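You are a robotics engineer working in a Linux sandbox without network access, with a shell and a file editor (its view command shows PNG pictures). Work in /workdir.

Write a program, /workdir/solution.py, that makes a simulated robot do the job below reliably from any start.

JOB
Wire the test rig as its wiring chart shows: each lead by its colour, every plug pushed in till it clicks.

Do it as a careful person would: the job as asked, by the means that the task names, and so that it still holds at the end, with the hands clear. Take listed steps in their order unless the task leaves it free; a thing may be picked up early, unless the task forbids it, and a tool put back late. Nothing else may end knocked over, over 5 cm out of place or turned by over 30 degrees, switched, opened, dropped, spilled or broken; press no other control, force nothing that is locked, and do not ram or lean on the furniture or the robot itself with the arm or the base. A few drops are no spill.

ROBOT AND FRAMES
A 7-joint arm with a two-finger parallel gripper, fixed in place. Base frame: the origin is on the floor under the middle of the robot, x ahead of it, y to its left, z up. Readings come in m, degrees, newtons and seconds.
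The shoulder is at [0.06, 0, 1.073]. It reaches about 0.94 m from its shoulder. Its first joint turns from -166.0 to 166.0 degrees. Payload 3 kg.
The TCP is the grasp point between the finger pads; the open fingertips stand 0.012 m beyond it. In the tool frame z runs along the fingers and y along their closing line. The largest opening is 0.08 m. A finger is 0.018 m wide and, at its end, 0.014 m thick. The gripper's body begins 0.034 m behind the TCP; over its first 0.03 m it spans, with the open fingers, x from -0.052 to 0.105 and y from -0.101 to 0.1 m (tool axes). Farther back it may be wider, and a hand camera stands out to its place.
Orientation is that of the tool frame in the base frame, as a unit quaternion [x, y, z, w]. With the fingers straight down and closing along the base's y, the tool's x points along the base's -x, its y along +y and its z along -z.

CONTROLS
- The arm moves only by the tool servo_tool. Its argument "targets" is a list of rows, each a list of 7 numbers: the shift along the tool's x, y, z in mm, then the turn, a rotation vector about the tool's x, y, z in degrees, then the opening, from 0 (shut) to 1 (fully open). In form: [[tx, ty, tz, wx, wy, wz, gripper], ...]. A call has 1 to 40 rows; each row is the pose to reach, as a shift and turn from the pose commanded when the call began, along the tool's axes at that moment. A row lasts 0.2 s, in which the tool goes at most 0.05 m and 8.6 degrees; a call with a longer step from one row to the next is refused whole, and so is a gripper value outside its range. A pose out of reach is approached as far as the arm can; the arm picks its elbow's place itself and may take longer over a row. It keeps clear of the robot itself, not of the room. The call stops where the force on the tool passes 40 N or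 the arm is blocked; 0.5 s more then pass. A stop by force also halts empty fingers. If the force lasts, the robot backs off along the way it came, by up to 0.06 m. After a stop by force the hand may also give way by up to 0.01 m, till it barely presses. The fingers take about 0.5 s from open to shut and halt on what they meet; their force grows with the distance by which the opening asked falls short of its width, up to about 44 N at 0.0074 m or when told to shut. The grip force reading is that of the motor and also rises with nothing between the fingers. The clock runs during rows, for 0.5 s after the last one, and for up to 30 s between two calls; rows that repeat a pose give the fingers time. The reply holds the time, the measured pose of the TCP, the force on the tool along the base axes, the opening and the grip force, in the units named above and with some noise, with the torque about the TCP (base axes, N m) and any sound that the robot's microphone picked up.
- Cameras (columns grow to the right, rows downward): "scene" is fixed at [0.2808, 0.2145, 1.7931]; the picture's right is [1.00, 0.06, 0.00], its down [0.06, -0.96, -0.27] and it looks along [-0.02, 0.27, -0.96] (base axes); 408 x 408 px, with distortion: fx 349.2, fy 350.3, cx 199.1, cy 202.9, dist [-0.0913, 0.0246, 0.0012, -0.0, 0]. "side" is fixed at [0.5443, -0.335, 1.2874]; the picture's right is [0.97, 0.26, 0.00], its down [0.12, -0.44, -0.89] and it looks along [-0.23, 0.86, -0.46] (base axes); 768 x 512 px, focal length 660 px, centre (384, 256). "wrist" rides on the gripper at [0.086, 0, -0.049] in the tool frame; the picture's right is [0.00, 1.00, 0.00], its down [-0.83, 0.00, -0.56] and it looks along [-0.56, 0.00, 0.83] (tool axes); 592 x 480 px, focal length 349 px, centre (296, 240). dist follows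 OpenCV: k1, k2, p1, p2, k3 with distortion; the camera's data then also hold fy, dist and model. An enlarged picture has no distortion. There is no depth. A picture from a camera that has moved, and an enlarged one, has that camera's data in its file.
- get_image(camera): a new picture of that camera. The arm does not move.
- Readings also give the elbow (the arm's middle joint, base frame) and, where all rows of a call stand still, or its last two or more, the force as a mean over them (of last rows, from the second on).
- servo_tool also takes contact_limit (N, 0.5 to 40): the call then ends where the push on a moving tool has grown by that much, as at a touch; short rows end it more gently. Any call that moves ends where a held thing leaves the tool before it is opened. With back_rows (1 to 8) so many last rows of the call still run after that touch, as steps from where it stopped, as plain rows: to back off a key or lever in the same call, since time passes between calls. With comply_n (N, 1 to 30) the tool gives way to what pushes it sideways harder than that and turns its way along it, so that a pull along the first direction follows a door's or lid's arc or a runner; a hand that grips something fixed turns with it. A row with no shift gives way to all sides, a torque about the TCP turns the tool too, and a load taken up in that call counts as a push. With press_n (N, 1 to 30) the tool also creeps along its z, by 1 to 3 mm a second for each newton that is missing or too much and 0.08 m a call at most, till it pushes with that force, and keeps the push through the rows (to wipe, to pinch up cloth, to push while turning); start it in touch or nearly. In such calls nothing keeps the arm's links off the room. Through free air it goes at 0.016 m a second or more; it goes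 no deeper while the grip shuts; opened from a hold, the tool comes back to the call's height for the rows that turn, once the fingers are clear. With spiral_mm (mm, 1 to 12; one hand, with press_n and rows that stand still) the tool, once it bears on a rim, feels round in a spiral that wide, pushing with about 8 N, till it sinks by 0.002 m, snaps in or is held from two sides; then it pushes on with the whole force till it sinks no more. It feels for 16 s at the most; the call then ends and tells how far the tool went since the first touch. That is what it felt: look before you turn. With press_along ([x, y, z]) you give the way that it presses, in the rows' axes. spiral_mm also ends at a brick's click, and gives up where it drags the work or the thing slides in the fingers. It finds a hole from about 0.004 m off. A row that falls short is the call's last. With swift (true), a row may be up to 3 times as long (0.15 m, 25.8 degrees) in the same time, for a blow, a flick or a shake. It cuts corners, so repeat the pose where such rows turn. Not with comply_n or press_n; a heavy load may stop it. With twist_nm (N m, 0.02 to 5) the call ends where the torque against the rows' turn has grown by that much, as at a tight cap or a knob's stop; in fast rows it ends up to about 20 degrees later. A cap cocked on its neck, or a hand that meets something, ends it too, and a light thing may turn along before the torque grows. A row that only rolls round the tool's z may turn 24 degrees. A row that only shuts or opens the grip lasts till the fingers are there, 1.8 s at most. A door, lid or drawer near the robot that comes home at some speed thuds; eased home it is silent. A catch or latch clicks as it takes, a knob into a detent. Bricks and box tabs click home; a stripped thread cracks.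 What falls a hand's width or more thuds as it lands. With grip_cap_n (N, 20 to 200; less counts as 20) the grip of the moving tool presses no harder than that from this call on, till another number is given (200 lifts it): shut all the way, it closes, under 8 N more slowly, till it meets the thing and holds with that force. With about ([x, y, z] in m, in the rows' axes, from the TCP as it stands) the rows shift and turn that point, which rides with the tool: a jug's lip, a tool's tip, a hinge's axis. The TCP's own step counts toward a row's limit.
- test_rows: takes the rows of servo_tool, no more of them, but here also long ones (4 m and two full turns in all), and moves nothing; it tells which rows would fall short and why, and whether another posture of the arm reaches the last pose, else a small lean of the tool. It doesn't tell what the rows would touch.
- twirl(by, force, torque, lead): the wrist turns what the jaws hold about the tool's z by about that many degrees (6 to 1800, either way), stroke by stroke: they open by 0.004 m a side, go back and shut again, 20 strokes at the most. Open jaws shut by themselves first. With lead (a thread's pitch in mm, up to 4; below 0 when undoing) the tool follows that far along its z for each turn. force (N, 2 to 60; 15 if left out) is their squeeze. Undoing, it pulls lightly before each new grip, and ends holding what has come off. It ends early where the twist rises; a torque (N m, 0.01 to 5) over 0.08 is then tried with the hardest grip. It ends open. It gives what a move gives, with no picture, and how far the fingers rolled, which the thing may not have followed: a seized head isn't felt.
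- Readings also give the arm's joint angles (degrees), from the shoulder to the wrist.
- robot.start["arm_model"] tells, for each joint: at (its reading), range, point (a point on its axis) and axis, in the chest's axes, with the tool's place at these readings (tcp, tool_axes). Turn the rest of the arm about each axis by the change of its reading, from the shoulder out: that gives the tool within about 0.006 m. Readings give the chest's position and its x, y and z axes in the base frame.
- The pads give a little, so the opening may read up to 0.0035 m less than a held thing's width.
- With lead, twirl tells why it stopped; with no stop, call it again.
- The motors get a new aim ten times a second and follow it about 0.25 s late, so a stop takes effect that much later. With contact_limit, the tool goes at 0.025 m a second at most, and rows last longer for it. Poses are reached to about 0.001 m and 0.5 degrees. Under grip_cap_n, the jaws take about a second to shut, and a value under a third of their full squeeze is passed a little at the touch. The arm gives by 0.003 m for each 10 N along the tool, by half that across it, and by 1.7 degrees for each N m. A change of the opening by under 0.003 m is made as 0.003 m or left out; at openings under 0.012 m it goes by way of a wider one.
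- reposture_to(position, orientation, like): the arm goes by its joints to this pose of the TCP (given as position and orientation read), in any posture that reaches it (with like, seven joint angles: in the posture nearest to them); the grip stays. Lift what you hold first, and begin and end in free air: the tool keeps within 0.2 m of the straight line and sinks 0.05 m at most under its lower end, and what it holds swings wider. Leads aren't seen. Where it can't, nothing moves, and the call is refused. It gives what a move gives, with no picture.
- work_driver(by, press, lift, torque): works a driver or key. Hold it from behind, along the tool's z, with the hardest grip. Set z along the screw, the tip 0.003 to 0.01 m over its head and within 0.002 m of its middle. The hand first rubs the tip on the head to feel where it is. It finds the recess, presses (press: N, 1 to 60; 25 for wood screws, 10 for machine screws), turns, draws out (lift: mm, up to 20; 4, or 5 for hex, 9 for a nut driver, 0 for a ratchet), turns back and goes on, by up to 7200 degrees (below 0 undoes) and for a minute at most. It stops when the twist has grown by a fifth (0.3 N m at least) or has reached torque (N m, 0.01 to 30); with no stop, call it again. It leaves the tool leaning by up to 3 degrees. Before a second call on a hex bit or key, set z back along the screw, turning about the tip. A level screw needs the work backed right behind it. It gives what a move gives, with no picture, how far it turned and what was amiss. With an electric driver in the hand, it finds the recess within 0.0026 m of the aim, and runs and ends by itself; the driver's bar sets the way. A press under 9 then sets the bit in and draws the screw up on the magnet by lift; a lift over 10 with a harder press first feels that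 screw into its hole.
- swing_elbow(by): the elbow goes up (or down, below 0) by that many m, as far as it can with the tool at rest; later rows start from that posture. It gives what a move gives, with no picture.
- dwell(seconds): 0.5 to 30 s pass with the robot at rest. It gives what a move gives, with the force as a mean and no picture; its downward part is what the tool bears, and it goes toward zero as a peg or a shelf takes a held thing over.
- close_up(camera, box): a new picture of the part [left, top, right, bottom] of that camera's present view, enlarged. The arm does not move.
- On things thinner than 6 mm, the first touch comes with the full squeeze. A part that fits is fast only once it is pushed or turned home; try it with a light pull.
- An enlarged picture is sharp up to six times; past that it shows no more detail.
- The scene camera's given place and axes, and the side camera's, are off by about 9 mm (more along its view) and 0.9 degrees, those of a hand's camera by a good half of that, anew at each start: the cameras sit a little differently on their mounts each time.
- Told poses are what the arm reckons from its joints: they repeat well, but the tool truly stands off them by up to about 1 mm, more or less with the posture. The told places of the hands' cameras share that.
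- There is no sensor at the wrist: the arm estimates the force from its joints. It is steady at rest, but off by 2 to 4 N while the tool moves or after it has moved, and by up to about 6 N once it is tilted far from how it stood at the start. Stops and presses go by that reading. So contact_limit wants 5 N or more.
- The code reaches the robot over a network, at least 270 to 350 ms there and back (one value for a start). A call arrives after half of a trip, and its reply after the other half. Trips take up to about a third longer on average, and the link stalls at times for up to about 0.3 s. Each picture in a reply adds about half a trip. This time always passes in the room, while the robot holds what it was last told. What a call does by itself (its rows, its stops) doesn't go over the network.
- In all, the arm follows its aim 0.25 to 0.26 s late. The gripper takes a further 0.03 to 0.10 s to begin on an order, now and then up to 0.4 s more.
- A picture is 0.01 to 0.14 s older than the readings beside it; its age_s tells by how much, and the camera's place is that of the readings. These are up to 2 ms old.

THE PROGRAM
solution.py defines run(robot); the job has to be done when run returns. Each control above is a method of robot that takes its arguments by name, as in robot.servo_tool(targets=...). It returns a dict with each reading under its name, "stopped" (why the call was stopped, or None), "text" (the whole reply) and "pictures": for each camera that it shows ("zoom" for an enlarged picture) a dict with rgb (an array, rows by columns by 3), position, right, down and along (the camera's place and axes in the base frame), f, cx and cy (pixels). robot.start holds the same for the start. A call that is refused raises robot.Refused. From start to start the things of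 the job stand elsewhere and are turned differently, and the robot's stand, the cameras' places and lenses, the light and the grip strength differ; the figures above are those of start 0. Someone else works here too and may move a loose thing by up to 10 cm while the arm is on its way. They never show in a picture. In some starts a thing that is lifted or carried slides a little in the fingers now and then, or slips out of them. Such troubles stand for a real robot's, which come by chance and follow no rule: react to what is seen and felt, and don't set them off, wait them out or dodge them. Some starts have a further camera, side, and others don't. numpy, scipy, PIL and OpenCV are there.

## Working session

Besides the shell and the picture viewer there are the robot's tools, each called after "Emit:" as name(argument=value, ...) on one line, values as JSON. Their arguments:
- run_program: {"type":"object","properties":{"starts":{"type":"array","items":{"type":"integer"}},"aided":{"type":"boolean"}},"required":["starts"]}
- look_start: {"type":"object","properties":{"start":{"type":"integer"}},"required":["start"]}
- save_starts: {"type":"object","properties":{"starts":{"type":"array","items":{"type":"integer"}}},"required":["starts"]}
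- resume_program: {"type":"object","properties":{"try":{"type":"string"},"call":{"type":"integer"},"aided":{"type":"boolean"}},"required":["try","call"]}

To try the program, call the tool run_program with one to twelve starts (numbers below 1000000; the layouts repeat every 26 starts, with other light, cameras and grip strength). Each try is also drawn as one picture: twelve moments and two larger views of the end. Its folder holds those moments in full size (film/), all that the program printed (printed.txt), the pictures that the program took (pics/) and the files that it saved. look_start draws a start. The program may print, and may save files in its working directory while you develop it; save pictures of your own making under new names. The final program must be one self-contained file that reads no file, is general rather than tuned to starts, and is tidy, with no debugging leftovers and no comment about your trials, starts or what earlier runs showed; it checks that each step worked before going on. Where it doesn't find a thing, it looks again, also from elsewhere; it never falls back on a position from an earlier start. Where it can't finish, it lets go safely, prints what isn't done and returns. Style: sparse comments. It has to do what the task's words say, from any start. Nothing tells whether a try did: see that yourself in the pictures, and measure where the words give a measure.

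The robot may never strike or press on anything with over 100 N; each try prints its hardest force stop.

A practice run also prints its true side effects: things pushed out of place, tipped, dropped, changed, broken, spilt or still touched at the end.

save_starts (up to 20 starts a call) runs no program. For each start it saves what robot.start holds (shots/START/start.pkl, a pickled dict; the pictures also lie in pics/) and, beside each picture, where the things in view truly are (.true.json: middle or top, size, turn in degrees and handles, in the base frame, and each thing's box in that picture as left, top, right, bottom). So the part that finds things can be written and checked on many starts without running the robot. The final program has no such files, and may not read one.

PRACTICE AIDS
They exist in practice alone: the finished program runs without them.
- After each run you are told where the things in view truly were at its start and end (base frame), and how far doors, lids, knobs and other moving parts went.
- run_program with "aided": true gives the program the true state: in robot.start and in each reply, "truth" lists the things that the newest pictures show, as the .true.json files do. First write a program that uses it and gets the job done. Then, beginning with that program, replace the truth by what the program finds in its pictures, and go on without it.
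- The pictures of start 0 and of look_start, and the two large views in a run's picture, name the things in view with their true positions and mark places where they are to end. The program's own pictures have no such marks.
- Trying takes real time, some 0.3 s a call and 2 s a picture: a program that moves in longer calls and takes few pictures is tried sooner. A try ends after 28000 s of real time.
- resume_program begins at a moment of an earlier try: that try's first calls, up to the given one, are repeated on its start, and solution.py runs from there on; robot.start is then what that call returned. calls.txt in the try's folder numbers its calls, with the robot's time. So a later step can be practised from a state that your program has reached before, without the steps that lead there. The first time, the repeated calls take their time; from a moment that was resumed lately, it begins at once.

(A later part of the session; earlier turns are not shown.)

Emit:
run_program(starts=[1,4,5,11,13,15,16,19,21,22,24,36], aided=true)

```text
start 1: the program ran to its end; ended at 51 s after 34 calls; force stops 0; side effects: none; picture: runs/006_start1/film.png
truly, at the start (base frame, m): blue lead middle [0.059, 0.701, 0.743]; blue plug middle [0.138, 0.764, 0.746], turned -66.0 degrees; blue plug middle [0.158, 0.716, 0.746], turned -66.0 degrees; yellow lead middle [0.186, 0.515, 0.744]; yellow plug middle [0.23, 0.609, 0.746], turned -38.0 degrees; yellow plug middle [0.269, 0.575, 0.746], turned -40.0 degrees; white lead middle [0.235, 0.453, 0.744]; white plug middle [0.308, 0.522, 0.747], turned -61.0 degrees; white plug middle [0.337, 0.479, 0.746], turned -62.0 degrees; green lead middle [0.343, 0.369, 0.743]; green plug middle [0.38, 0.462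, 0.746], turned -37.0 degrees; green plug middle [0.422, 0.431, 0.746], turned -37.0 degrees; orange lead middle [0.457, 0.276, 0.743]; orange plug middle [0.498, 0.368, 0.746], turned -39.0 degrees; orange plug middle [0.539, 0.335, 0.746], turned -39.0 degrees; red lead middle [0.532, 0.172, 0.743]
truly, at the end (base frame, m): blue lead middle [0.059, 0.701, 0.743]; blue plug middle [0.138, 0.764, 0.746], turned -66.0 degrees; blue plug middle [0.158, 0.716, 0.746], turned -66.0 degrees; yellow lead middle [0.186, 0.515, 0.744]; yellow plug middle [0.23, 0.609, 0.746], turned -38.0 degrees; yellow plug middle [0.269, 0.575, 0.746], turned -40.0 degrees; white lead middle [0.235, 0.453, 0.744]; white plug middle [0.308, 0.522, 0.747], turned -61.0 degrees; white plug middle [0.337, 0.479, 0.746], turned -62.0 degrees; green lead middle [0.343, 0.369, 0.743]; green plug middle [0.38, 0.462, 0.746], turned -37.0 degrees; green plug middle [0.422, 0.431, 0.746], turned -37.0 degrees; orange lead middle [0.457, 0.276, 0.743]; orange plug middle [0.498, 0.368, 0.746], turned -39.0 degrees; orange plug middle [0.539, 0.335, 0.746], turned -39.0 degrees; red lead middle [0.532, 0.172, 0.743]
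Frame(origin=array([0.21088547, 0.77167645, 0.73484677]), yaw=np.float64(-44.68494329598973))
Frame(origin=array([0.19588409, 0.77019761, 0.73774412]), yaw=np.float64(-44.45949120914524)) [39.8, -20.9, 18.0, 131.3, 6.6, 65.7, 8.9]
[36.1, -2.1, 21.7, 123.9, -6.6, 37.0, 16.9]
[1, 2, 3] [48.0, 29.9, 25.8, 112.3, -21.5, 26.8, 6.6]
[0, 1, 2, 3, 4, 5] [72.6, 30.5, 3.5, 108.3, -28.9, 31.1, 68.6]
[4, 5] [44.8, 36.1, 15.4, 92.0, -7.4, 63.3, 16.4]
[5, 6, 7, 8] [20.9, 19.2, 27.4, 128.5, -0.6, 21.6, -34.3]
[7, 8, 9, 10] [46.6, 17.3, -4.4, 127.7, -17.0, 23.3, 47.1]
[8, 9, 10, 11] [6.5, 22.9, 23.3, 126.4, 3.4, 17.2, -37.0]
Frame(origin=array([0.20483283, 0.77626712, 0.74027506]), yaw=np.float64(-44.963435021060725)) [ 0.0014  0.0004  0.008  -0.0023 -0.0046  0.0096] 0.29020008203438297
time: 29.9
position: [0.7004, 0.1402, 0.7516]
orientation: [-0.381, 0.925, -0.001, 0.0]
ft_force: [-2.9, 0.4, 1.7]
torque: [-0.25, -0.26, -0.11]
grip_width: 0.0
grip_force: 28.4
joint angles: [6.9, 46.5, 5.7, 99.7, -7.6, 34.2, -27.7]
elbow: [0.3429, 0.0422, 1.2311]
joints allow a turn about the tool's z of: [180.0, -210.0]
chest position: [0.0001, 0.0001, 1.073]
chest axes: [[1.0, 0.0, 0.0], [0.0, 1.0, 0.0], [0.0, 0.0, 1.0]]
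stopped in row 9: the force on the tool changed by as much as was asked; the commanded pose now lies on the row's line, as far along as the tool got
[ 0.79969836 -0.10000026  0.12002494]
Frame(origin=array([0.20480437, 0.776226  , 0.73960055]), yaw=np.float64(-44.96022743923429)) [ 0.0014 -0.0002  0.0084 -0.0024 -0.0046  0.0097] 0.299500703016487
[19.7, 3.6, 16.7, 121.9, -3.3, 66.5, -7.1]
[46.1, 20.6, 33.9, 102.9, -5.0, 69.9, 36.4]
blue plug True [63.9, 63.2, 22.4, 53.5, -12.5, 71.9, 56.0]
yellow plug True [47.6, 46.8, 25.4, 84.3, -16.9, 62.6, 26.1]
white plug True [35.2, 34.9, 22.0, 104.0, -9.7, 52.4, 33.1]
green plug True [31.1, 39.1, 22.5, 96.6, -17.0, 58.4, 7.7]
orange plug True [21.9, 41.1, 18.6, 91.7, -16.8, 59.8, -3.8]

start 4: the program ran to its end; ended at 53 s after 34 calls; force stops 0; side effects: none; picture: runs/006_start4/film.png
truly, at the start (base frame, m): blue lead middle [0.634, 0.139, 0.737]; blue plug middle [0.702, 0.065, 0.747], turned -152.0 degrees; blue plug middle [0.657, 0.041, 0.747], turned -152.0 degrees; yellow lead middle [0.681, -0.013, 0.743]; yellow plug middle [0.77, -0.074, 0.746], turned -162.0 degrees; yellow plug middle [0.72, -0.089, 0.746], turned -162.0 degrees; white lead middle [0.501, -0.178, 0.745]; white plug middle [0.603, -0.178, 0.747], turned -102.0 degrees; white plug middle [0.591, -0.231, 0.747], turned -105.0 degrees; green lead middle [0.507, -0.184, 0.744]; green plug middle [0.543, -0.285, 0.746], turned -174.0 degrees; green plug middle [0.481, -0.278, 0.747], turned -178.0 degrees; orange lead middle [0.387, -0.297, 0.743]; orange plug middle [0.455, -0.372, 0.746], turned -153.0 degrees; orange plug middle [0.408, -0.396, 0.746], turned -153.0 degrees; red lead middle [0.221, -0.365, 0.743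]
truly, at the end (base frame, m): blue lead middle [0.634, 0.139, 0.737]; blue plug middle [0.702, 0.065, 0.747], turned -152.0 degrees; blue plug middle [0.657, 0.041, 0.747], turned -152.0 degrees; yellow lead middle [0.681, -0.013, 0.743]; yellow plug middle [0.77, -0.074, 0.746], turned -162.0 degrees; yellow plug middle [0.72, -0.089, 0.746], turned -162.0 degrees; white lead middle [0.501, -0.178, 0.745]; white plug middle [0.603, -0.178, 0.747], turned -102.0 degrees; white plug middle [0.591, -0.231, 0.747], turned -105.0 degrees; green lead middle [0.507, -0.184, 0.744]; green plug middle [0.543, -0.285, 0.746], turned -174.0 degrees; green plug middle [0.481, -0.278, 0.747], turned -178.0 degrees; orange lead middle [0.387, -0.297, 0.743]; orange plug middle [0.455, -0.372, 0.746], turned -153.0 degrees; orange plug middle [0.408, -0.396, 0.746], turned -153.0 degrees; red lead middle [0.221, -0.365, 0.743]
Frame(origin=array([ 0.87652779, -0.06167208,  0.71051823]), yaw=np.float64(-135.09705240511494))
Frame(origin=array([ 0.84844329, -0.06237707,  0.73331251]), yaw=np.float64(-135.50046018080394)) [-48.6, -21.0, 29.0, 133.3, 9.6, 62.8, 20.1]
[-54.9, -6.6, 30.3, 128.5, -7.3, 37.1, 26.2]
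[0, 1, 2, 3, 4] [-41.0, 32.4, 31.9, 111.3, -33.0, 29.0, 22.5]
[0, 1, 2, 3, 4, 5] [-19.8, 32.6, 13.9, 105.7, -37.3, 36.7, 81.1]
[4, 5, 6] [-49.8, 34.0, 27.3, 99.7, -13.0, 59.5, 27.5]
[5, 6, 7, 8] [-72.5, 16.3, 36.9, 136.5, -10.9, 17.1, -17.3]
[7, 8, 9, 10] [-50.7, 12.0, 8.9, 135.9, -29.4, 23.0, 64.8]
[8, 9, 10, 11] [-92.3, 17.7, 35.7, 139.3, -7.7, 10.5, -21.4]
Frame(origin=array([ 0.84747903, -0.06441049,  0.74125974]), yaw=np.float64(-135.04930526723518)) [ 0.001   0.0003  0.0014 -0.0012 -0.0041 -0.0044] 0.32769477416391535
time: 29.9
position: [0.21, -0.5591, 0.7527]
orientation: [0.386, 0.923, -0.002, 0.0]
ft_force: [0.7, -0.5, 2.2]
torque: [-0.14, 0.21, 0.06]
grip_width: 0.0
grip_force: 19.8
joint angles: [-91.4, 38.6, 14.8, 117.7, -21.7, 26.1, -14.7]
elbow: [0.0751, -0.2599, 1.2699]
joints allow a turn about the tool's z of: [190.0, -220.0]
chest position: [-0.0, -0.0, 1.0728]
chest axes: [[1.0, 0.0, 0.0], [0.0, 1.0, 0.0], [0.0, 0.0, 1.0]]
stopped in row 9: the force on the tool changed by as much as was asked; the commanded pose now lies on the row's line, as far along as the tool got
[ 0.7997311  -0.09992573  0.11954026]
Frame(origin=array([ 0.84744981, -0.06437897,  0.74070063]), yaw=np.float64(-135.048725221315)) [ 0.001  -0.0002  0.0017 -0.0012 -0.0041 -0.0044] 0.33651608371471126
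[-79.2, -6.6, 31.5, 132.7, 3.0, 65.0, -4.8]
[-50.8, 24.7, 50.8, 103.8, -11.4, 69.5, 48.7]
blue plug True [-38.2, 40.5, 38.1, 103.2, -20.1, 50.7, 69.6]
yellow plug True [-40.6, 50.8, 33.8, 82.7, -20.0, 59.6, 66.9]
white plug True [-54.3, 46.8, 39.5, 92.1, -32.5, 63.5, 10.9]
green plug True [-75.0, 27.0, 33.8, 121.6, -11.1, 43.1, 53.3]
orange plug True [-80.1, 35.4, 31.9, 107.1, -19.9, 53.6, 24.7]

start 5: the program ran to its end; ended at 49 s after 34 calls; force stops 0; side effects: none; picture: runs/006_start5/film.png
truly, at the start (base frame, m): blue lead middle [0.06, 0.567, 0.742]; blue plug middle [0.105, 0.658, 0.746], turned -41.0 degrees; blue plug middle [0.144, 0.624, 0.746], turned -41.0 degrees; yellow lead middle [0.183, 0.518, 0.743]; yellow plug middle [0.211, 0.616, 0.746], turned -29.0 degrees; yellow plug middle [0.257, 0.591, 0.746], turned -32.0 degrees; white lead middle [0.278, 0.481, 0.743]; white plug middle [0.359, 0.544, 0.746], turned -67.0 degrees; white plug middle [0.379, 0.496, 0.746], turned -67.0 degrees; green lead middle [0.39, 0.339, 0.743]; green plug middle [0.421, 0.435, 0.746], turned -33.0 degrees; green plug middle [0.465, 0.407, 0.746], turned -33.0 degrees; orange lead middle [0.453, 0.218, 0.744]; orange plug middle [0.453, 0.319, 0.746], turned -14.0 degrees; orange plug middle [0.503, 0.306, 0.747], turned -15.0 degrees; red lead middle [0.517, 0.247, 0.743]
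truly, at the end (base frame, m): blue lead middle [0.06, 0.567, 0.742]; blue plug middle [0.105, 0.658, 0.746], turned -41.0 degrees; blue plug middle [0.144, 0.624, 0.746], turned -41.0 degrees; yellow lead middle [0.183, 0.518, 0.743]; yellow plug middle [0.211, 0.616, 0.746], turned -29.0 degrees; yellow plug middle [0.257, 0.591, 0.746], turned -32.0 degrees; white lead middle [0.278, 0.481, 0.743]; white plug middle [0.359, 0.544, 0.746], turned -67.0 degrees; white plug middle [0.379, 0.496, 0.746], turned -67.0 degrees; green lead middle [0.39, 0.339, 0.743]; green plug middle [0.421, 0.435, 0.746], turned -33.0 degrees; green plug middle [0.465, 0.407, 0.746], turned -33.0 degrees; orange lead middle [0.453, 0.218, 0.744]; orange plug middle [0.453, 0.319, 0.746], turned -14.0 degrees; orange plug middle [0.503, 0.306, 0.747], turned -15.0 degrees; red lead middle [0.517, 0.247, 0.743]
Frame(origin=array([0.20907259, 0.78493065, 0.74903961]), yaw=np.float64(-44.12062672974534))
Frame(origin=array([0.2052178 , 0.77876894, 0.73375811]), yaw=np.float64(-44.86033771749069)) [57.4, -18.1, 3.0, 127.7, -0.1, 67.3, 14.5]
[54.2, -0.3, 3.5, 122.5, -7.9, 36.6, 18.1]
[0, 1, 2, 3, 4] [61.9, 29.3, 11.3, 110.5, -6.9, 26.0, -3.5]
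[0, 1, 2, 3, 4, 5] [87.0, 32.8, -12.3, 106.7, -13.2, 29.3, 58.4]
[4, 5, 6] [57.2, 37.1, 0.3, 89.2, 2.4, 63.7, 10.6]
[5, 6, 7, 8] [39.4, 19.2, 9.7, 126.1, 12.2, 22.5, -42.9]
[7, 8, 9, 10] [64.5, 20.2, -21.6, 126.5, -2.7, 22.2, 37.4]
[8, 9, 10, 11] [22.0, 22.8, 9.2, 124.3, 17.5, 18.1, -46.3]
Frame(origin=array([0.20533695, 0.77640368, 0.74014974]), yaw=np.float64(-45.02698790824291)) [-0.0046 -0.0025 -0.0019  0.0015  0.0055  0.0057] 0.22846409869223588
time: 28.8
position: [0.6998, 0.1399, 0.7515]
orientation: [-0.383, 0.924, 0.001, 0.0]
ft_force: [-0.3, -0.6, 1.6]
torque: [0.05, -0.09, 0.01]
grip_width: 0.0
grip_force: 21.9
joint angles: [16.7, 46.4, -4.5, 100.0, 5.9, 34.0, -36.4]
elbow: [0.335, 0.0761, 1.2321]
joints allow a turn about the tool's z of: [180.0, -200.0]
chest position: [0.0001, 0.0, 1.073]
chest axes: [[1.0, 0.0, 0.0], [0.0, 1.0, 0.0], [0.0, 0.0, 1.0]]
stopped in row 10: the force on the tool changed by as much as was asked; the commanded pose now lies on the row's line, as far along as the tool got
[ 0.79940788 -0.09999064  0.12035026]
Frame(origin=array([0.20529903, 0.77637031, 0.73950075]), yaw=np.float64(-45.02564809826929)) [-0.0046 -0.003  -0.0015  0.0014  0.0055  0.0058] 0.24656767174541744
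[34.7, 3.8, 1.6, 121.6, -2.3, 66.6, -7.2]
[60.6, 18.9, 17.6, 102.1, 0.7, 70.2, 32.9]
blue plug True [66.2, 47.0, 15.3, 80.9, -7.2, 62.4, 32.3]
yellow plug True [58.8, 47.6, 14.6, 79.3, -9.6, 63.9, 16.7]
white plug True [45.4, 38.5, 8.2, 94.7, 0.0, 55.6, 29.2]
green plug True [38.1, 38.4, 10.4, 94.7, -9.6, 57.4, -4.7]
orange plug True [30.2, 30.1, 11.0, 109.2, -14.4, 50.5, -24.7]

start 11: the program ran to its end; ended at 51 s after 35 calls; force stops 0; side effects: none; picture: runs/006_start11/film.png
truly, at the start (base frame, m): blue lead middle [0.73, 0.066, 0.743]; blue plug middle [0.82, 0.022, 0.746], turned -131.0 degrees; blue plug middle [0.786, -0.018, 0.746], turned -131.0 degrees; yellow lead middle [0.599, -0.021, 0.743]; yellow plug middle [0.688, -0.073, 0.746], turned -135.0 degrees; yellow plug middle [0.652, -0.11, 0.746], turned -135.0 degrees; white lead middle [0.509, -0.143, 0.743]; white plug middle [0.6, -0.191, 0.746], turned -133.0 degrees; white plug middle [0.565, -0.229, 0.746], turned -133.0 degrees; green lead middle [0.449, -0.228, 0.743]; green plug middle [0.536, -0.278, 0.746], turned -135.0 degrees; green plug middle [0.499, -0.315, 0.746], turned -134.0 degrees; orange lead middle [0.379, -0.241, 0.744]; orange plug middle [0.437, -0.324, 0.747], turned -156.0 degrees; orange plug middle [0.392, -0.34, 0.746], turned -159.0 degrees; red lead middle [0.273, -0.379, 0.743]
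truly, at the end (base frame, m): blue lead middle [0.73, 0.066, 0.743]; blue plug middle [0.82, 0.022, 0.746], turned -131.0 degrees; blue plug middle [0.786, -0.018, 0.746], turned -131.0 degrees; yellow lead middle [0.599, -0.021, 0.743]; yellow plug middle [0.688, -0.073, 0.746], turned -135.0 degrees; yellow plug middle [0.652, -0.11, 0.746], turned -135.0 degrees; white lead middle [0.509, -0.143, 0.743]; white plug middle [0.6, -0.191, 0.746], turned -133.0 degrees; white plug middle [0.565, -0.229, 0.746], turned -133.0 degrees; green lead middle [0.449, -0.228, 0.743]; green plug middle [0.536, -0.278, 0.746], turned -135.0 degrees; green plug middle [0.499, -0.315, 0.746], turned -134.0 degrees; orange lead middle [0.379, -0.241, 0.744]; orange plug middle [0.437, -0.324, 0.747], turned -156.0 degrees; orange plug middle [0.392, -0.34, 0.746], turned -159.0 degrees; red lead middle [0.273, -0.379, 0.743]
Frame(origin=array([ 0.86259182, -0.08286771,  0.73344005]), yaw=np.float64(-135.31767092405434))
Frame(origin=array([ 0.85069935, -0.05847134,  0.73866648]), yaw=np.float64(-135.19433256788028)) [-5.5, -21.1, -13.2, 132.0, -6.4, 65.8, 29.9]
[-8.7, -5.9, -14.7, 127.4, -15.2, 39.0, 32.0]
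[0, 1, 2, 3, 4] [-7.2, 27.2, -2.2, 112.5, 1.2, 25.5, 0.2]
[0, 1, 2, 3, 4, 5] [16.5, 33.7, -24.7, 107.5, -3.1, 30.8, 59.7]
[4, 5, 6] [-13.9, 31.6, -13.5, 98.9, 11.8, 60.3, 12.3]
[5, 6, 7, 8] [-26.5, 12.5, -5.5, 135.4, 21.1, 19.2, -41.0]
[7, 8, 9, 10] [-0.4, 14.4, -38.6, 136.9, -3.8, 20.6, 46.6]
[8, 9, 10, 11] [-49.3, 13.5, -1.8, 138.0, 30.5, 13.4, -49.7]
Frame(origin=array([ 0.8480011 , -0.06428547,  0.74132505]), yaw=np.float64(-135.00896074611143)) [-0.0012  0.0003  0.0053  0.0036 -0.008  -0.0019] 0.19210502309546834
time: 29.0
position: [0.212, -0.5596, 0.7528]
orientation: [0.384, 0.924, 0.001, -0.002]
ft_force: [2.3, 0.0, -2.1]
torque: [0.1, 0.22, -0.01]
grip_width: 0.0
grip_force: 19.9
joint angles: [-59.0, 38.6, -14.3, 117.4, 20.0, 26.5, -43.3]
elbow: [0.176, -0.2331, 1.2699]
joints allow a turn about the tool's z of: [190.0, -220.0]
chest position: [-0.0, 0.0, 1.073]
chest axes: [[1.0, 0.0, 0.0], [0.0, 1.0, 0.0], [0.0, 0.0, 1.0]]
stopped in row 9: the force on the tool changed by as much as was asked; the commanded pose now lies on the row's line, as far along as the tool got
[ 0.79948194 -0.10197169  0.11977495]
Frame(origin=array([ 0.84797541, -0.0642609 ,  0.74080061]), yaw=np.float64(-135.00844793219758)) [-0.0012 -0.0001  0.0056  0.0035 -0.008  -0.0019] 0.20463493168933378
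[-32.4, -5.8, -14.3, 132.9, -2.4, 64.6, -0.5]
[-10.5, 17.2, 4.9, 103.7, 6.2, 68.7, 36.5]
REFUSED reposture_to it found no way there; nothing moved
blue plug False [-7.4, 74.7, 3.5, 27.6, 2.4, 85.9, 34.9]
yellow plug True [-18.7, 40.1, 4.0, 91.4, 3.1, 56.9, 27.6]
white plug True [-28.2, 34.5, 1.0, 101.0, 3.1, 53.9, 13.4]
green plug True [-34.9, 33.0, -2.2, 103.4, 3.1, 53.6, 5.0]
orange plug True [-40.8, 23.3, -8.9, 120.5, 9.8, 46.1, 12.5]

start 13: the program ran to its end; ended at 52 s after 34 calls; force stops 0; side effects: none; picture: runs/006_start13/film.png
truly, at the start (base frame, m): blue lead middle [0.385, 0.468, 0.743]; blue plug middle [0.486, 0.487, 0.746], turned -94.0 degrees; blue plug middle [0.479, 0.433, 0.747], turned -95.0 degrees; yellow lead middle [0.475, 0.425, 0.743]; yellow plug middle [0.576, 0.443, 0.746], turned -95.0 degrees; yellow plug middle [0.572, 0.391, 0.746], turned -95.0 degrees; white lead middle [0.477, 0.279, 0.743]; white plug middle [0.56, 0.34, 0.746], turned -68.0 degrees; white plug middle [0.579, 0.292, 0.746], turned -68.0 degrees; green lead middle [0.491, 0.179, 0.744]; green plug middle [0.581, 0.223, 0.746], turned -78.0 degrees; green plug middle [0.592, 0.172, 0.746], turned -81.0 degrees; orange lead middle [0.497, 0.096, 0.744]; orange plug middle [0.597, 0.095, 0.747], turned -107.0 degrees; orange plug middle [0.585, 0.043, 0.746], turned -105.0 degrees; red lead middle [0.441, -0.06, 0.743]
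truly, at the end (base frame, m): blue lead middle [0.385, 0.468, 0.743]; blue plug middle [0.486, 0.487, 0.746], turned -94.0 degrees; blue plug middle [0.479, 0.433, 0.747], turned -95.0 degrees; yellow lead middle [0.475, 0.425, 0.743]; yellow plug middle [0.576, 0.443, 0.746], turned -95.0 degrees; yellow plug middle [0.572, 0.391, 0.746], turned -95.0 degrees; white lead middle [0.477, 0.279, 0.743]; white plug middle [0.56, 0.34, 0.746], turned -68.0 degrees; white plug middle [0.579, 0.292, 0.746], turned -68.0 degrees; green lead middle [0.491, 0.179, 0.744]; green plug middle [0.581, 0.223, 0.746], turned -78.0 degrees; green plug middle [0.592, 0.172, 0.746], turned -81.0 degrees; orange lead middle [0.497, 0.096, 0.744]; orange plug middle [0.597, 0.095, 0.747], turned -107.0 degrees; orange plug middle [0.585, 0.043, 0.746], turned -105.0 degrees; red lead middle [0.441, -0.06, 0.743]
Frame(origin=array([0.64559853, 0.56967251, 0.73962112]), yaw=np.float64(-89.92778022309011))
Frame(origin=array([0.64559367, 0.55520958, 0.7370692 ]), yaw=np.float64(-90.07937845145153)) [65.5, -24.2, -27.7, 131.6, -13.7, 68.3, 44.6]
[59.2, -6.4, -33.1, 127.0, -20.1, 40.0, 39.1]
[0, 1, 2, 3, 4] [54.7, 30.0, -16.1, 109.8, 13.7, 27.0, -4.6]
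[0, 1, 2, 3, 4, 5] [76.5, 40.7, -37.9, 103.3, 13.3, 34.5, 52.5]
[4, 5, 6] [47.1, 34.5, -28.1, 98.4, 21.6, 61.9, 9.8]
[5, 6, 7, 8] [39.0, 13.1, -20.8, 136.0, 27.4, 19.0, -40.6]
[7, 8, 9, 10] [68.1, 19.3, -56.0, 138.0, 12.8, 21.6, 38.5]
[8, 9, 10, 11] [14.3, 12.4, -15.1, 140.5, 38.9, 12.6, -51.9]
Frame(origin=array([0.64502982, 0.55348759, 0.74058502]), yaw=np.float64(-90.07695935281322)) [-0.0043 -0.0019  0.0012  0.0053  0.0064  0.0011] 0.33074491015926877
time: 30.4
position: [0.5434, -0.2468, 0.7522]
orientation: [0.0, 1.0, 0.0, 0.0]
ft_force: [0.0, 0.9, 1.9]
torque: [0.04, 0.0, -0.26]
grip_width: 0.0
grip_force: 23.0
joint angles: [-0.4, 37.2, -23.2, 124.1, 34.4, 25.0, -51.0]
elbow: [0.311, -0.0341, 1.2789]
joints allow a turn about the tool's z of: [190.0, -220.0]
chest position: [-0.0001, -0.0001, 1.0728]
chest axes: [[1.0, 0.0, 0.0], [0.0, 1.0, 0.0], [0.0, 0.0, 1.0]]
stopped in row 9: the force on the tool changed by as much as was asked; the commanded pose now lies on the row's line, as far along as the tool got
[ 0.7996227  -0.10005586  0.12001498]
Frame(origin=array([0.64499855, 0.55348877, 0.74020045]), yaw=np.float64(-90.07648867607953)) [-0.0043 -0.0022  0.0014  0.0052  0.0064  0.0012] 0.3346134510172425
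[30.5, -9.0, -26.9, 135.5, -3.8, 64.6, 6.7]
[52.3, 20.1, -11.1, 99.6, 12.7, 70.3, 36.5]
yellow plug True [41.5, 54.2, -10.2, 66.6, 16.0, 68.2, 32.7]
yellow plug True [39.9, 47.1, -10.9, 79.6, 16.0, 62.8, 28.6]
white plug True [36.9, 42.5, -10.7, 87.5, 9.5, 60.9, 0.7]
green plug True [29.1, 36.7, -14.4, 98.4, 12.1, 56.4, 0.3]
orange plug True [21.7, 32.4, -21.7, 107.6, 18.0, 53.1, 4.9]

start 15: the program ran to its end; ended at 51 s after 35 calls; force stops 0; side effects: none; picture: runs/006_start15/film.png
truly, at the start (base frame, m): blue lead middle [0.076, 0.648, 0.743]; blue plug middle [0.11, 0.743, 0.746], turned -35.0 degrees; blue plug middle [0.153, 0.713, 0.746], turned -35.0 degrees; yellow lead middle [0.188, 0.578, 0.743]; yellow plug middle [0.232, 0.671, 0.746], turned -40.0 degrees; yellow plug middle [0.272, 0.638, 0.746], turned -40.0 degrees; white lead middle [0.285, 0.44, 0.744]; white plug middle [0.281, 0.542, 0.746], turned -12.0 degrees; white plug middle [0.332, 0.533, 0.747], turned -14.0 degrees; green lead middle [0.333, 0.417, 0.744]; green plug middle [0.399, 0.496, 0.746], turned -53.0 degrees; green plug middle [0.425, 0.452, 0.746], turned -54.0 degrees; orange lead middle [0.404, 0.26, 0.746]; orange plug middle [0.394, 0.361, 0.746], turned -8.0 degrees; orange plug middle [0.445, 0.351, 0.747], turned -11.0 degrees; red lead middle [0.41, 0.242, 0.743]
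truly, at the end (base frame, m): blue lead middle [0.076, 0.648, 0.743]; blue plug middle [0.11, 0.743, 0.746], turned -35.0 degrees; blue plug middle [0.153, 0.713, 0.746], turned -35.0 degrees; yellow lead middle [0.188, 0.578, 0.743]; yellow plug middle [0.232, 0.671, 0.746], turned -40.0 degrees; yellow plug middle [0.272, 0.638, 0.746], turned -40.0 degrees; white lead middle [0.285, 0.44, 0.744]; white plug middle [0.281, 0.542, 0.746], turned -12.0 degrees; white plug middle [0.332, 0.533, 0.747], turned -14.0 degrees; green lead middle [0.333, 0.417, 0.744]; green plug middle [0.399, 0.496, 0.746], turned -53.0 degrees; green plug middle [0.425, 0.452, 0.746], turned -54.0 degrees; orange lead middle [0.404, 0.26, 0.746]; orange plug middle [0.394, 0.361, 0.746], turned -8.0 degrees; orange plug middle [0.445, 0.351, 0.747], turned -11.0 degrees; red lead middle [0.41, 0.242, 0.743]
Frame(origin=array([0.19687393, 0.83251678, 0.7279834 ]), yaw=np.float64(-45.568373336077904))
Frame(origin=array([0.16818422, 0.80849501, 0.7272886 ]), yaw=np.float64(-44.919622210438696)) [54.4, -12.1, 10.3, 124.6, 1.3, 64.4, 19.5]
[51.6, 1.5, 10.9, 120.9, -10.9, 37.3, 24.9]
[0, 1, 2, 3, 4] [60.3, 33.7, 17.0, 105.4, -16.4, 28.0, 6.6]
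[1, 2, 3, 4, 5] [83.5, 36.2, -4.7, 100.5, -20.1, 33.4, 66.2]
[4, 5, 6] [54.7, 38.7, 8.3, 87.9, -2.6, 62.9, 17.9]
[5, 6, 7, 8] [34.0, 20.8, 19.2, 126.7, 1.1, 20.3, -29.8]
[7, 8, 9, 10] [62.8, 19.7, -15.7, 126.9, -10.2, 22.8, 47.3]
[8, 9, 10, 11] [16.6, 22.5, 18.1, 128.3, 6.0, 14.3, -33.5]
Frame(origin=array([0.17087298, 0.81210606, 0.74082883]), yaw=np.float64(-45.04974082716766)) [ 0.001   0.0056 -0.0037 -0.0009  0.0004  0.0053] 0.14653645769997245
time: 29.6
position: [0.6652, 0.175, 0.7524]
orientation: [-0.383, 0.924, 0.0, 0.001]
ft_force: [-0.4, -0.2, 0.7]
torque: [0.09, -0.07, 0.12]
grip_width: 0.0
grip_force: 33.5
joint angles: [13.4, 43.0, 2.7, 106.5, -3.7, 30.5, -26.6]
elbow: [0.3272, 0.0681, 1.2481]
joints allow a turn about the tool's z of: [180.0, -210.0]
chest position: [-0.0001, -0.0, 1.073]
chest axes: [[1.0, 0.0, 0.0], [0.0, 1.0, 0.0], [0.0, 0.0, 1.0]]
stopped in row 9: the force on the tool changed by as much as was asked; the commanded pose now lies on the row's line, as far along as the tool got
[ 0.79963619 -0.10005374  0.11977117]
Frame(origin=array([0.17083461, 0.81208266, 0.74040046]), yaw=np.float64(-45.04653649096589)) [ 0.001   0.0053 -0.0035 -0.0008  0.0004  0.0054] 0.16297015058517003
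[28.1, 3.3, 13.5, 122.1, -1.6, 67.0, -2.4]
[54.8, 25.6, 29.5, 94.9, -5.0, 72.4, 40.1]
REFUSED reposture_to it found no way there; nothing moved
blue plug False [72.5, 73.9, 21.7, 29.9, -16.3, 87.0, 28.7]
yellow plug True [59.5, 59.3, 16.2, 58.3, -11.0, 73.6, 23.0]
white plug True [49.6, 43.7, 19.1, 87.3, -17.0, 61.7, -1.7]
green plug True [38.7, 39.5, 12.0, 93.0, -6.3, 58.0, 16.4]
orange plug True [31.9, 28.9, 16.8, 112.2, -17.3, 50.2, -19.5]

start 16: the program ran to its end; ended at 75 s after 36 calls; force stops 0; side effects: none; picture: runs/006_start16/film.png
truly, at the start (base frame, m): blue lead middle [-0.004, 0.691, 0.743]; blue plug middle [0.059, 0.77, 0.746], turned -54.0 degrees; blue plug middle [0.09, 0.728, 0.746], turned -54.0 degrees; yellow lead middle [0.078, 0.599, 0.743]; yellow plug middle [0.156, 0.667, 0.746], turned -64.0 degrees; yellow plug middle [0.179, 0.62, 0.746], turned -64.0 degrees; white lead middle [0.211, 0.503, 0.746]; white plug middle [0.255, 0.567, 0.747], turned 157.0 degrees; white plug middle [0.298, 0.568, 0.746], turned 121.0 degrees; green lead middle [0.281, 0.434, 0.743]; green plug middle [0.374, 0.469, 0.746], turned -86.0 degrees; green plug middle [0.381, 0.417, 0.746], turned -83.0 degrees; orange lead middle [0.451, 0.31, 0.743]; orange plug middle [0.456, 0.41, 0.746], turned -17.0 degrees; orange plug middle [0.505, 0.395, 0.746], turned -17.0 degrees; red lead middle [0.425, 0.269, 0.744]
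truly, at the end (base frame, m): blue lead middle [-0.004, 0.691, 0.743]; blue plug middle [0.059, 0.77, 0.746], turned -54.0 degrees; blue plug middle [0.09, 0.728, 0.746], turned -54.0 degrees; yellow lead middle [0.078, 0.599, 0.743]; yellow plug middle [0.156, 0.667, 0.746], turned -64.0 degrees; yellow plug middle [0.179, 0.62, 0.746], turned -64.0 degrees; white lead middle [0.211, 0.503, 0.746]; white plug middle [0.255, 0.567, 0.747], turned 157.0 degrees; white plug middle [0.298, 0.568, 0.746], turned 121.0 degrees; green lead middle [0.281, 0.434, 0.743]; green plug middle [0.374, 0.469, 0.746], turned -86.0 degrees; green plug middle [0.381, 0.417, 0.746], turned -83.0 degrees; orange lead middle [0.451, 0.31, 0.743]; orange plug middle [0.456, 0.41, 0.746], turned -17.0 degrees; orange plug middle [0.505, 0.395, 0.746], turned -17.0 degrees; red lead middle [0.425, 0.269, 0.744]
Frame(origin=array([0.1768977 , 0.80950081, 0.73605946]), yaw=np.float64(-44.75062108439552))
Frame(origin=array([0.1692911 , 0.81396179, 0.74045376]), yaw=np.float64(-44.848365439406926)) [61.5, -16.7, 4.1, 128.2, 0.1, 65.7, 20.0]
[57.9, 1.6, 4.7, 118.8, -10.5, 39.2, 24.3]
[0, 1, 2, 3, 4] [64.7, 32.5, 12.6, 104.1, -10.8, 29.4, 3.0]
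[0, 1, 2, 3, 4, 5] [87.1, 36.0, -8.6, 99.1, -15.5, 34.7, 62.9]
[4, 5, 6] [60.0, 38.5, 1.7, 85.8, 2.3, 65.1, 15.1]
[5, 6, 7, 8] [41.7, 18.9, 12.2, 125.7, 8.0, 22.3, -34.8]
[7, 8, 9, 10] [65.8, 19.0, -18.3, 125.7, -8.4, 24.8, 46.6]
[8, 9, 10, 11] [24.6, 20.7, 11.1, 127.2, 13.5, 16.7, -38.3]
Frame(origin=array([0.16956349, 0.81190623, 0.74064694]), yaw=np.float64(-44.94875737022089)) [-0.0019 -0.0034  0.0036  0.008   0.0013  0.0022] 0.2489256131958905
time: 30.1
position: [0.6651, 0.1758, 0.7519]
orientation: [-0.383, 0.924, 0.0, 0.0]
ft_force: [1.4, -0.9, -2.9]
torque: [0.04, 0.14, 0.08]
grip_width: 0.0
grip_force: 22.4
joint angles: [18.6, 43.0, -2.4, 106.4, 3.1, 30.6, -30.8]
elbow: [0.3229, 0.085, 1.2479]
joints allow a turn about the tool's z of: [180.0, -210.0]
chest position: [0.0, 0.0001, 1.0731]
chest axes: [[1.0, 0.0, 0.0], [0.0, 1.0, 0.0], [0.0, 0.0, 1.0]]
stopped in row 9: the force on the tool changed by as much as was asked; the commanded pose now lies on the row's line, as far along as the tool got
[ 0.79996098 -0.1008204   0.12015306]
Frame(origin=array([0.16952074, 0.81187104, 0.73990085]), yaw=np.float64(-44.94780926443758)) [-0.0019 -0.004   0.004   0.0078  0.0013  0.0022] 0.2676915009505286
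[35.5, 2.9, 6.1, 122.6, -1.4, 66.6, -2.6]
[62.1, 24.0, 21.0, 95.3, -1.4, 71.9, 37.8]
blue plug True [75.7, 70.7, 15.3, 37.3, -7.1, 79.9, 47.4]
yellow plug True [60.3, 42.8, 14.9, 88.8, -3.4, 56.5, 48.0]
white plug True [116.0, 26.7, -40.5, 130.4, 24.3, 23.6, -153.2]
green plug True [-3.5, 42.3, 52.7, 112.3, -33.8, 53.2, 59.9]
orange plug True [5.4, 56.1, 54.0, 89.0, -50.1, 71.4, -0.5]

start 19: the program ran to its end; ended at 51 s after 35 calls; force stops 0; side effects: none; picture: runs/006_start19/film.png
truly, at the start (base frame, m): blue lead middle [-0.029, 0.627, 0.741]; blue plug middle [0.05, 0.689, 0.746], turned -67.0 degrees; blue plug middle [0.07, 0.641, 0.746], turned -67.0 degrees; yellow lead middle [0.137, 0.632, 0.743]; yellow plug middle [0.169, 0.73, 0.746], turned -32.0 degrees; yellow plug middle [0.213, 0.703, 0.746], turned -32.0 degrees; white lead middle [0.267, 0.455, 0.743]; white plug middle [0.268, 0.557, 0.746], turned -15.0 degrees; white plug middle [0.318, 0.544, 0.746], turned -15.0 degrees; green lead middle [0.354, 0.35, 0.743]; green plug middle [0.355, 0.45, 0.746], turned -17.0 degrees; green plug middle [0.406, 0.436, 0.746], turned -15.0 degrees; orange lead middle [0.355, 0.279, 0.746]; orange plug middle [0.435, 0.351, 0.747], turned -55.0 degrees; orange plug middle [0.43, 0.322, 0.746], turned -45.0 degrees; red lead middle [0.418, 0.234, 0.743]
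truly, at the end (base frame, m): blue lead middle [-0.029, 0.627, 0.741]; blue plug middle [0.05, 0.689, 0.746], turned -67.0 degrees; blue plug middle [0.07, 0.641, 0.746], turned -67.0 degrees; yellow lead middle [0.137, 0.632, 0.743]; yellow plug middle [0.169, 0.73, 0.746], turned -32.0 degrees; yellow plug middle [0.213, 0.703, 0.746], turned -32.0 degrees; white lead middle [0.267, 0.455, 0.743]; white plug middle [0.268, 0.557, 0.746], turned -15.0 degrees; white plug middle [0.318, 0.544, 0.746], turned -15.0 degrees; green lead middle [0.354, 0.35, 0.743]; green plug middle [0.355, 0.45, 0.746], turned -17.0 degrees; green plug middle [0.406, 0.436, 0.746], turned -15.0 degrees; orange lead middle [0.355, 0.279, 0.746]; orange plug middle [0.435, 0.351, 0.747], turned -55.0 degrees; orange plug middle [0.43, 0.322, 0.746], turned -45.0 degrees; red lead middle [0.418, 0.234, 0.743]
Frame(origin=array([0.18779242, 0.82633272, 0.72792062]), yaw=np.float64(-44.96605476260852))
Frame(origin=array([0.16824762, 0.80896406, 0.72611196]), yaw=np.float64(-44.124324437689815)) [51.7, -13.5, 13.2, 125.9, 2.1, 64.3, 18.8]
[48.6, 2.2, 13.7, 120.4, -10.6, 36.8, 23.7]
[1, 2, 3] [58.7, 34.3, 18.6, 104.9, -18.0, 28.4, 6.5]
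[2, 3, 4, 5] [81.7, 36.4, -2.9, 100.3, -21.4, 33.0, 65.9]
[4, 5, 6] [53.4, 39.9, 9.9, 86.4, -3.9, 63.7, 17.8]
[5, 6, 7, 8] [32.1, 21.9, 21.0, 125.6, -0.9, 20.5, -29.4]
[7, 8, 9, 10] [61.2, 20.5, -14.0, 125.6, -10.5, 22.7, 47.2]
[8, 9, 10, 11] [16.1, 23.9, 18.5, 126.5, 3.4, 14.7, -32.0]
Frame(origin=array([0.16907883, 0.8117643 , 0.73987615]), yaw=np.float64(-44.8951105871572)) [ 0.0036  0.0007 -0.0069 -0.0005 -0.0038  0.0115] 0.2742757292155756
time: 30.0
position: [0.6653, 0.1764, 0.7516]
orientation: [-0.384, 0.923, -0.001, 0.0]
ft_force: [2.2, 0.8, 0.5]
torque: [0.0, 0.25, -0.03]
grip_width: 0.0
grip_force: 18.7
joint angles: [12.5, 43.2, 3.7, 106.3, -5.2, 30.7, -25.5]
elbow: [0.3288, 0.0651, 1.2471]
joints allow a turn about the tool's z of: [180.0, -210.0]
chest position: [-0.0, -0.0001, 1.0729]
chest axes: [[1.0, 0.0, 0.0], [0.0, 1.0, 0.0], [0.0, 0.0, 1.0]]
stopped in row 9: the force on the tool changed by as much as was asked; the commanded pose now lies on the row's line, as far along as the tool got
[ 0.79968694 -0.10013602  0.11972385]
Frame(origin=array([0.1690434 , 0.81173858, 0.73960028]), yaw=np.float64(-44.890468094850334)) [ 0.0036  0.0006 -0.0067 -0.0003 -0.0038  0.0116] 0.2785295298004065
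[26.4, 2.7, 15.1, 123.0, -1.8, 66.1, -2.7]
[53.8, 25.4, 31.1, 95.6, -6.0, 71.9, 40.6]
blue plug True [61.7, 42.5, 23.5, 92.3, -8.6, 53.5, 62.9]
REFUSED reposture_to it found no way there; nothing moved
yellow plug False [70.4, 75.6, 18.7, 28.0, -14.0, 86.9, 25.4]
white plug True [52.3, 44.5, 17.6, 85.6, -15.3, 62.3, -0.7]
green plug True [40.9, 35.6, 15.9, 100.8, -15.2, 55.2, -10.6]
orange plug True [31.6, 26.3, 10.4, 115.6, -6.9, 48.4, 1.2]

start 21: the program ran to its end; ended at 53 s after 35 calls; force stops 0; side effects: none; picture: runs/006_start21/film.png
truly, at the start (base frame, m): blue lead middle [0.464, 0.508, 0.744]; blue plug middle [0.547, 0.567, 0.746], turned -70.0 degrees; blue plug middle [0.563, 0.518, 0.747], turned -70.0 degrees; yellow lead middle [0.532, 0.527, 0.75]; yellow plug middle [0.586, 0.469, 0.748], turned 63.0 degrees; yellow plug middle [0.576, 0.432, 0.747], turned 13.0 degrees; white lead middle [0.493, 0.276, 0.744]; white plug middle [0.569, 0.345, 0.746], turned -62.0 degrees; white plug middle [0.593, 0.299, 0.746], turned -62.0 degrees; green lead middle [0.439, 0.249, 0.743]; green plug middle [0.538, 0.228, 0.747], turned -117.0 degrees; green plug middle [0.514, 0.182, 0.746], turned -117.0 degrees; orange lead middle [0.466, 0.077, 0.743]; orange plug middle [0.567, 0.083, 0.746], turned -102.0 degrees; orange plug middle [0.556, 0.032, 0.746], turned -102.0 degrees; red lead middle [0.483, -0.135, 0.743]
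truly, at the end (base frame, m): blue lead middle [0.464, 0.508, 0.744]; blue plug middle [0.547, 0.567, 0.746], turned -70.0 degrees; blue plug middle [0.563, 0.518, 0.747], turned -70.0 degrees; yellow lead middle [0.532, 0.527, 0.75]; yellow plug middle [0.586, 0.469, 0.748], turned 63.0 degrees; yellow plug middle [0.576, 0.432, 0.747], turned 13.0 degrees; white lead middle [0.493, 0.276, 0.744]; white plug middle [0.569, 0.345, 0.746], turned -62.0 degrees; white plug middle [0.593, 0.299, 0.746], turned -62.0 degrees; green lead middle [0.439, 0.249, 0.743]; green plug middle [0.538, 0.228, 0.747], turned -117.0 degrees; green plug middle [0.514, 0.182, 0.746], turned -117.0 degrees; orange lead middle [0.466, 0.077, 0.743]; orange plug middle [0.567, 0.083, 0.746], turned -102.0 degrees; orange plug middle [0.556, 0.032, 0.746], turned -102.0 degrees; red lead middle [0.483, -0.135, 0.743]
Frame(origin=array([0.63720372, 0.56115555, 0.75078183]), yaw=np.float64(-88.93089681523854))
Frame(origin=array([0.64325305, 0.55916637, 0.73134092]), yaw=np.float64(-90.26201313756796)) [31.6, -23.3, 1.2, 132.0, -1.1, 68.6, 32.1]
[25.2, -5.1, 0.9, 127.8, -15.0, 38.5, 36.5]
[0, 1, 2, 3, 4] [29.5, 30.0, 9.9, 109.6, -13.6, 26.5, 14.3]
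[0, 1, 2, 3, 4, 5] [51.9, 34.5, -10.5, 102.8, -17.2, 34.8, 72.4]
[4, 5, 6] [21.0, 31.3, 2.4, 99.8, 3.5, 58.2, 21.4]
[5, 6, 7, 8] [6.0, 12.7, 10.9, 137.6, 9.1, 15.6, -26.8]
[7, 8, 9, 10] [30.8, 11.5, -21.3, 138.2, -17.8, 21.6, 61.4]
[8, 9, 10, 11] [-19.0, 12.5, 16.1, 143.2, 17.8, 8.1, -36.1]
Frame(origin=array([0.64472749, 0.5539044 , 0.74070958]), yaw=np.float64(-90.10861693760948)) [-0.002   0.0019 -0.0004 -0.0006 -0.0041  0.0014] 0.27622097006968904
time: 28.2
position: [0.5434, -0.2461, 0.7526]
orientation: [0.002, 1.0, 0.0, -0.001]
ft_force: [-0.2, 0.3, 1.5]
torque: [0.02, -0.09, -0.07]
grip_width: 0.0
grip_force: 31.6
joint angles: [-22.7, 33.6, -3.6, 125.9, 5.5, 20.6, -30.7]
elbow: [0.2831, -0.0988, 1.2901]
joints allow a turn about the tool's z of: [190.0, -220.0]
chest position: [-0.0001, -0.0001, 1.0731]
chest axes: [[1.0, 0.0, 0.0], [0.0, 1.0, 0.0], [0.0, 0.0, 1.0]]
stopped in row 9: the force on the tool changed by as much as was asked; the commanded pose now lies on the row's line, as far along as the tool got
[ 0.79949657 -0.10061205  0.11989042]
Frame(origin=array([0.64471857, 0.55390505, 0.74060013]), yaw=np.float64(-90.1084999632577)) [-0.002   0.0018 -0.0004 -0.0006 -0.0041  0.0014] 0.27693740372522985
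[-3.1, -8.8, 6.1, 136.5, 1.4, 64.0, 2.0]
[21.3, 21.2, 24.6, 100.5, -0.6, 68.8, 45.3]
REFUSED reposture_to it found no way there; nothing moved
blue plug False [36.8, 73.1, 18.6, 30.7, -13.5, 86.5, 27.5]
yellow plug True [29.5, 49.6, 24.3, 79.0, -30.1, 63.7, -40.6]
white plug True [18.8, 45.6, 13.4, 82.4, -10.0, 63.4, 6.6]
green plug True [8.7, 21.8, 5.7, 123.3, 6.7, 42.9, 36.2]
orange plug True [-1.2, 26.4, 2.3, 114.9, 1.5, 48.6, 11.9]

start 22: the program ran to its end; ended at 51 s after 35 calls; force stops 0; side effects: none; picture: runs/006_start22/film.png
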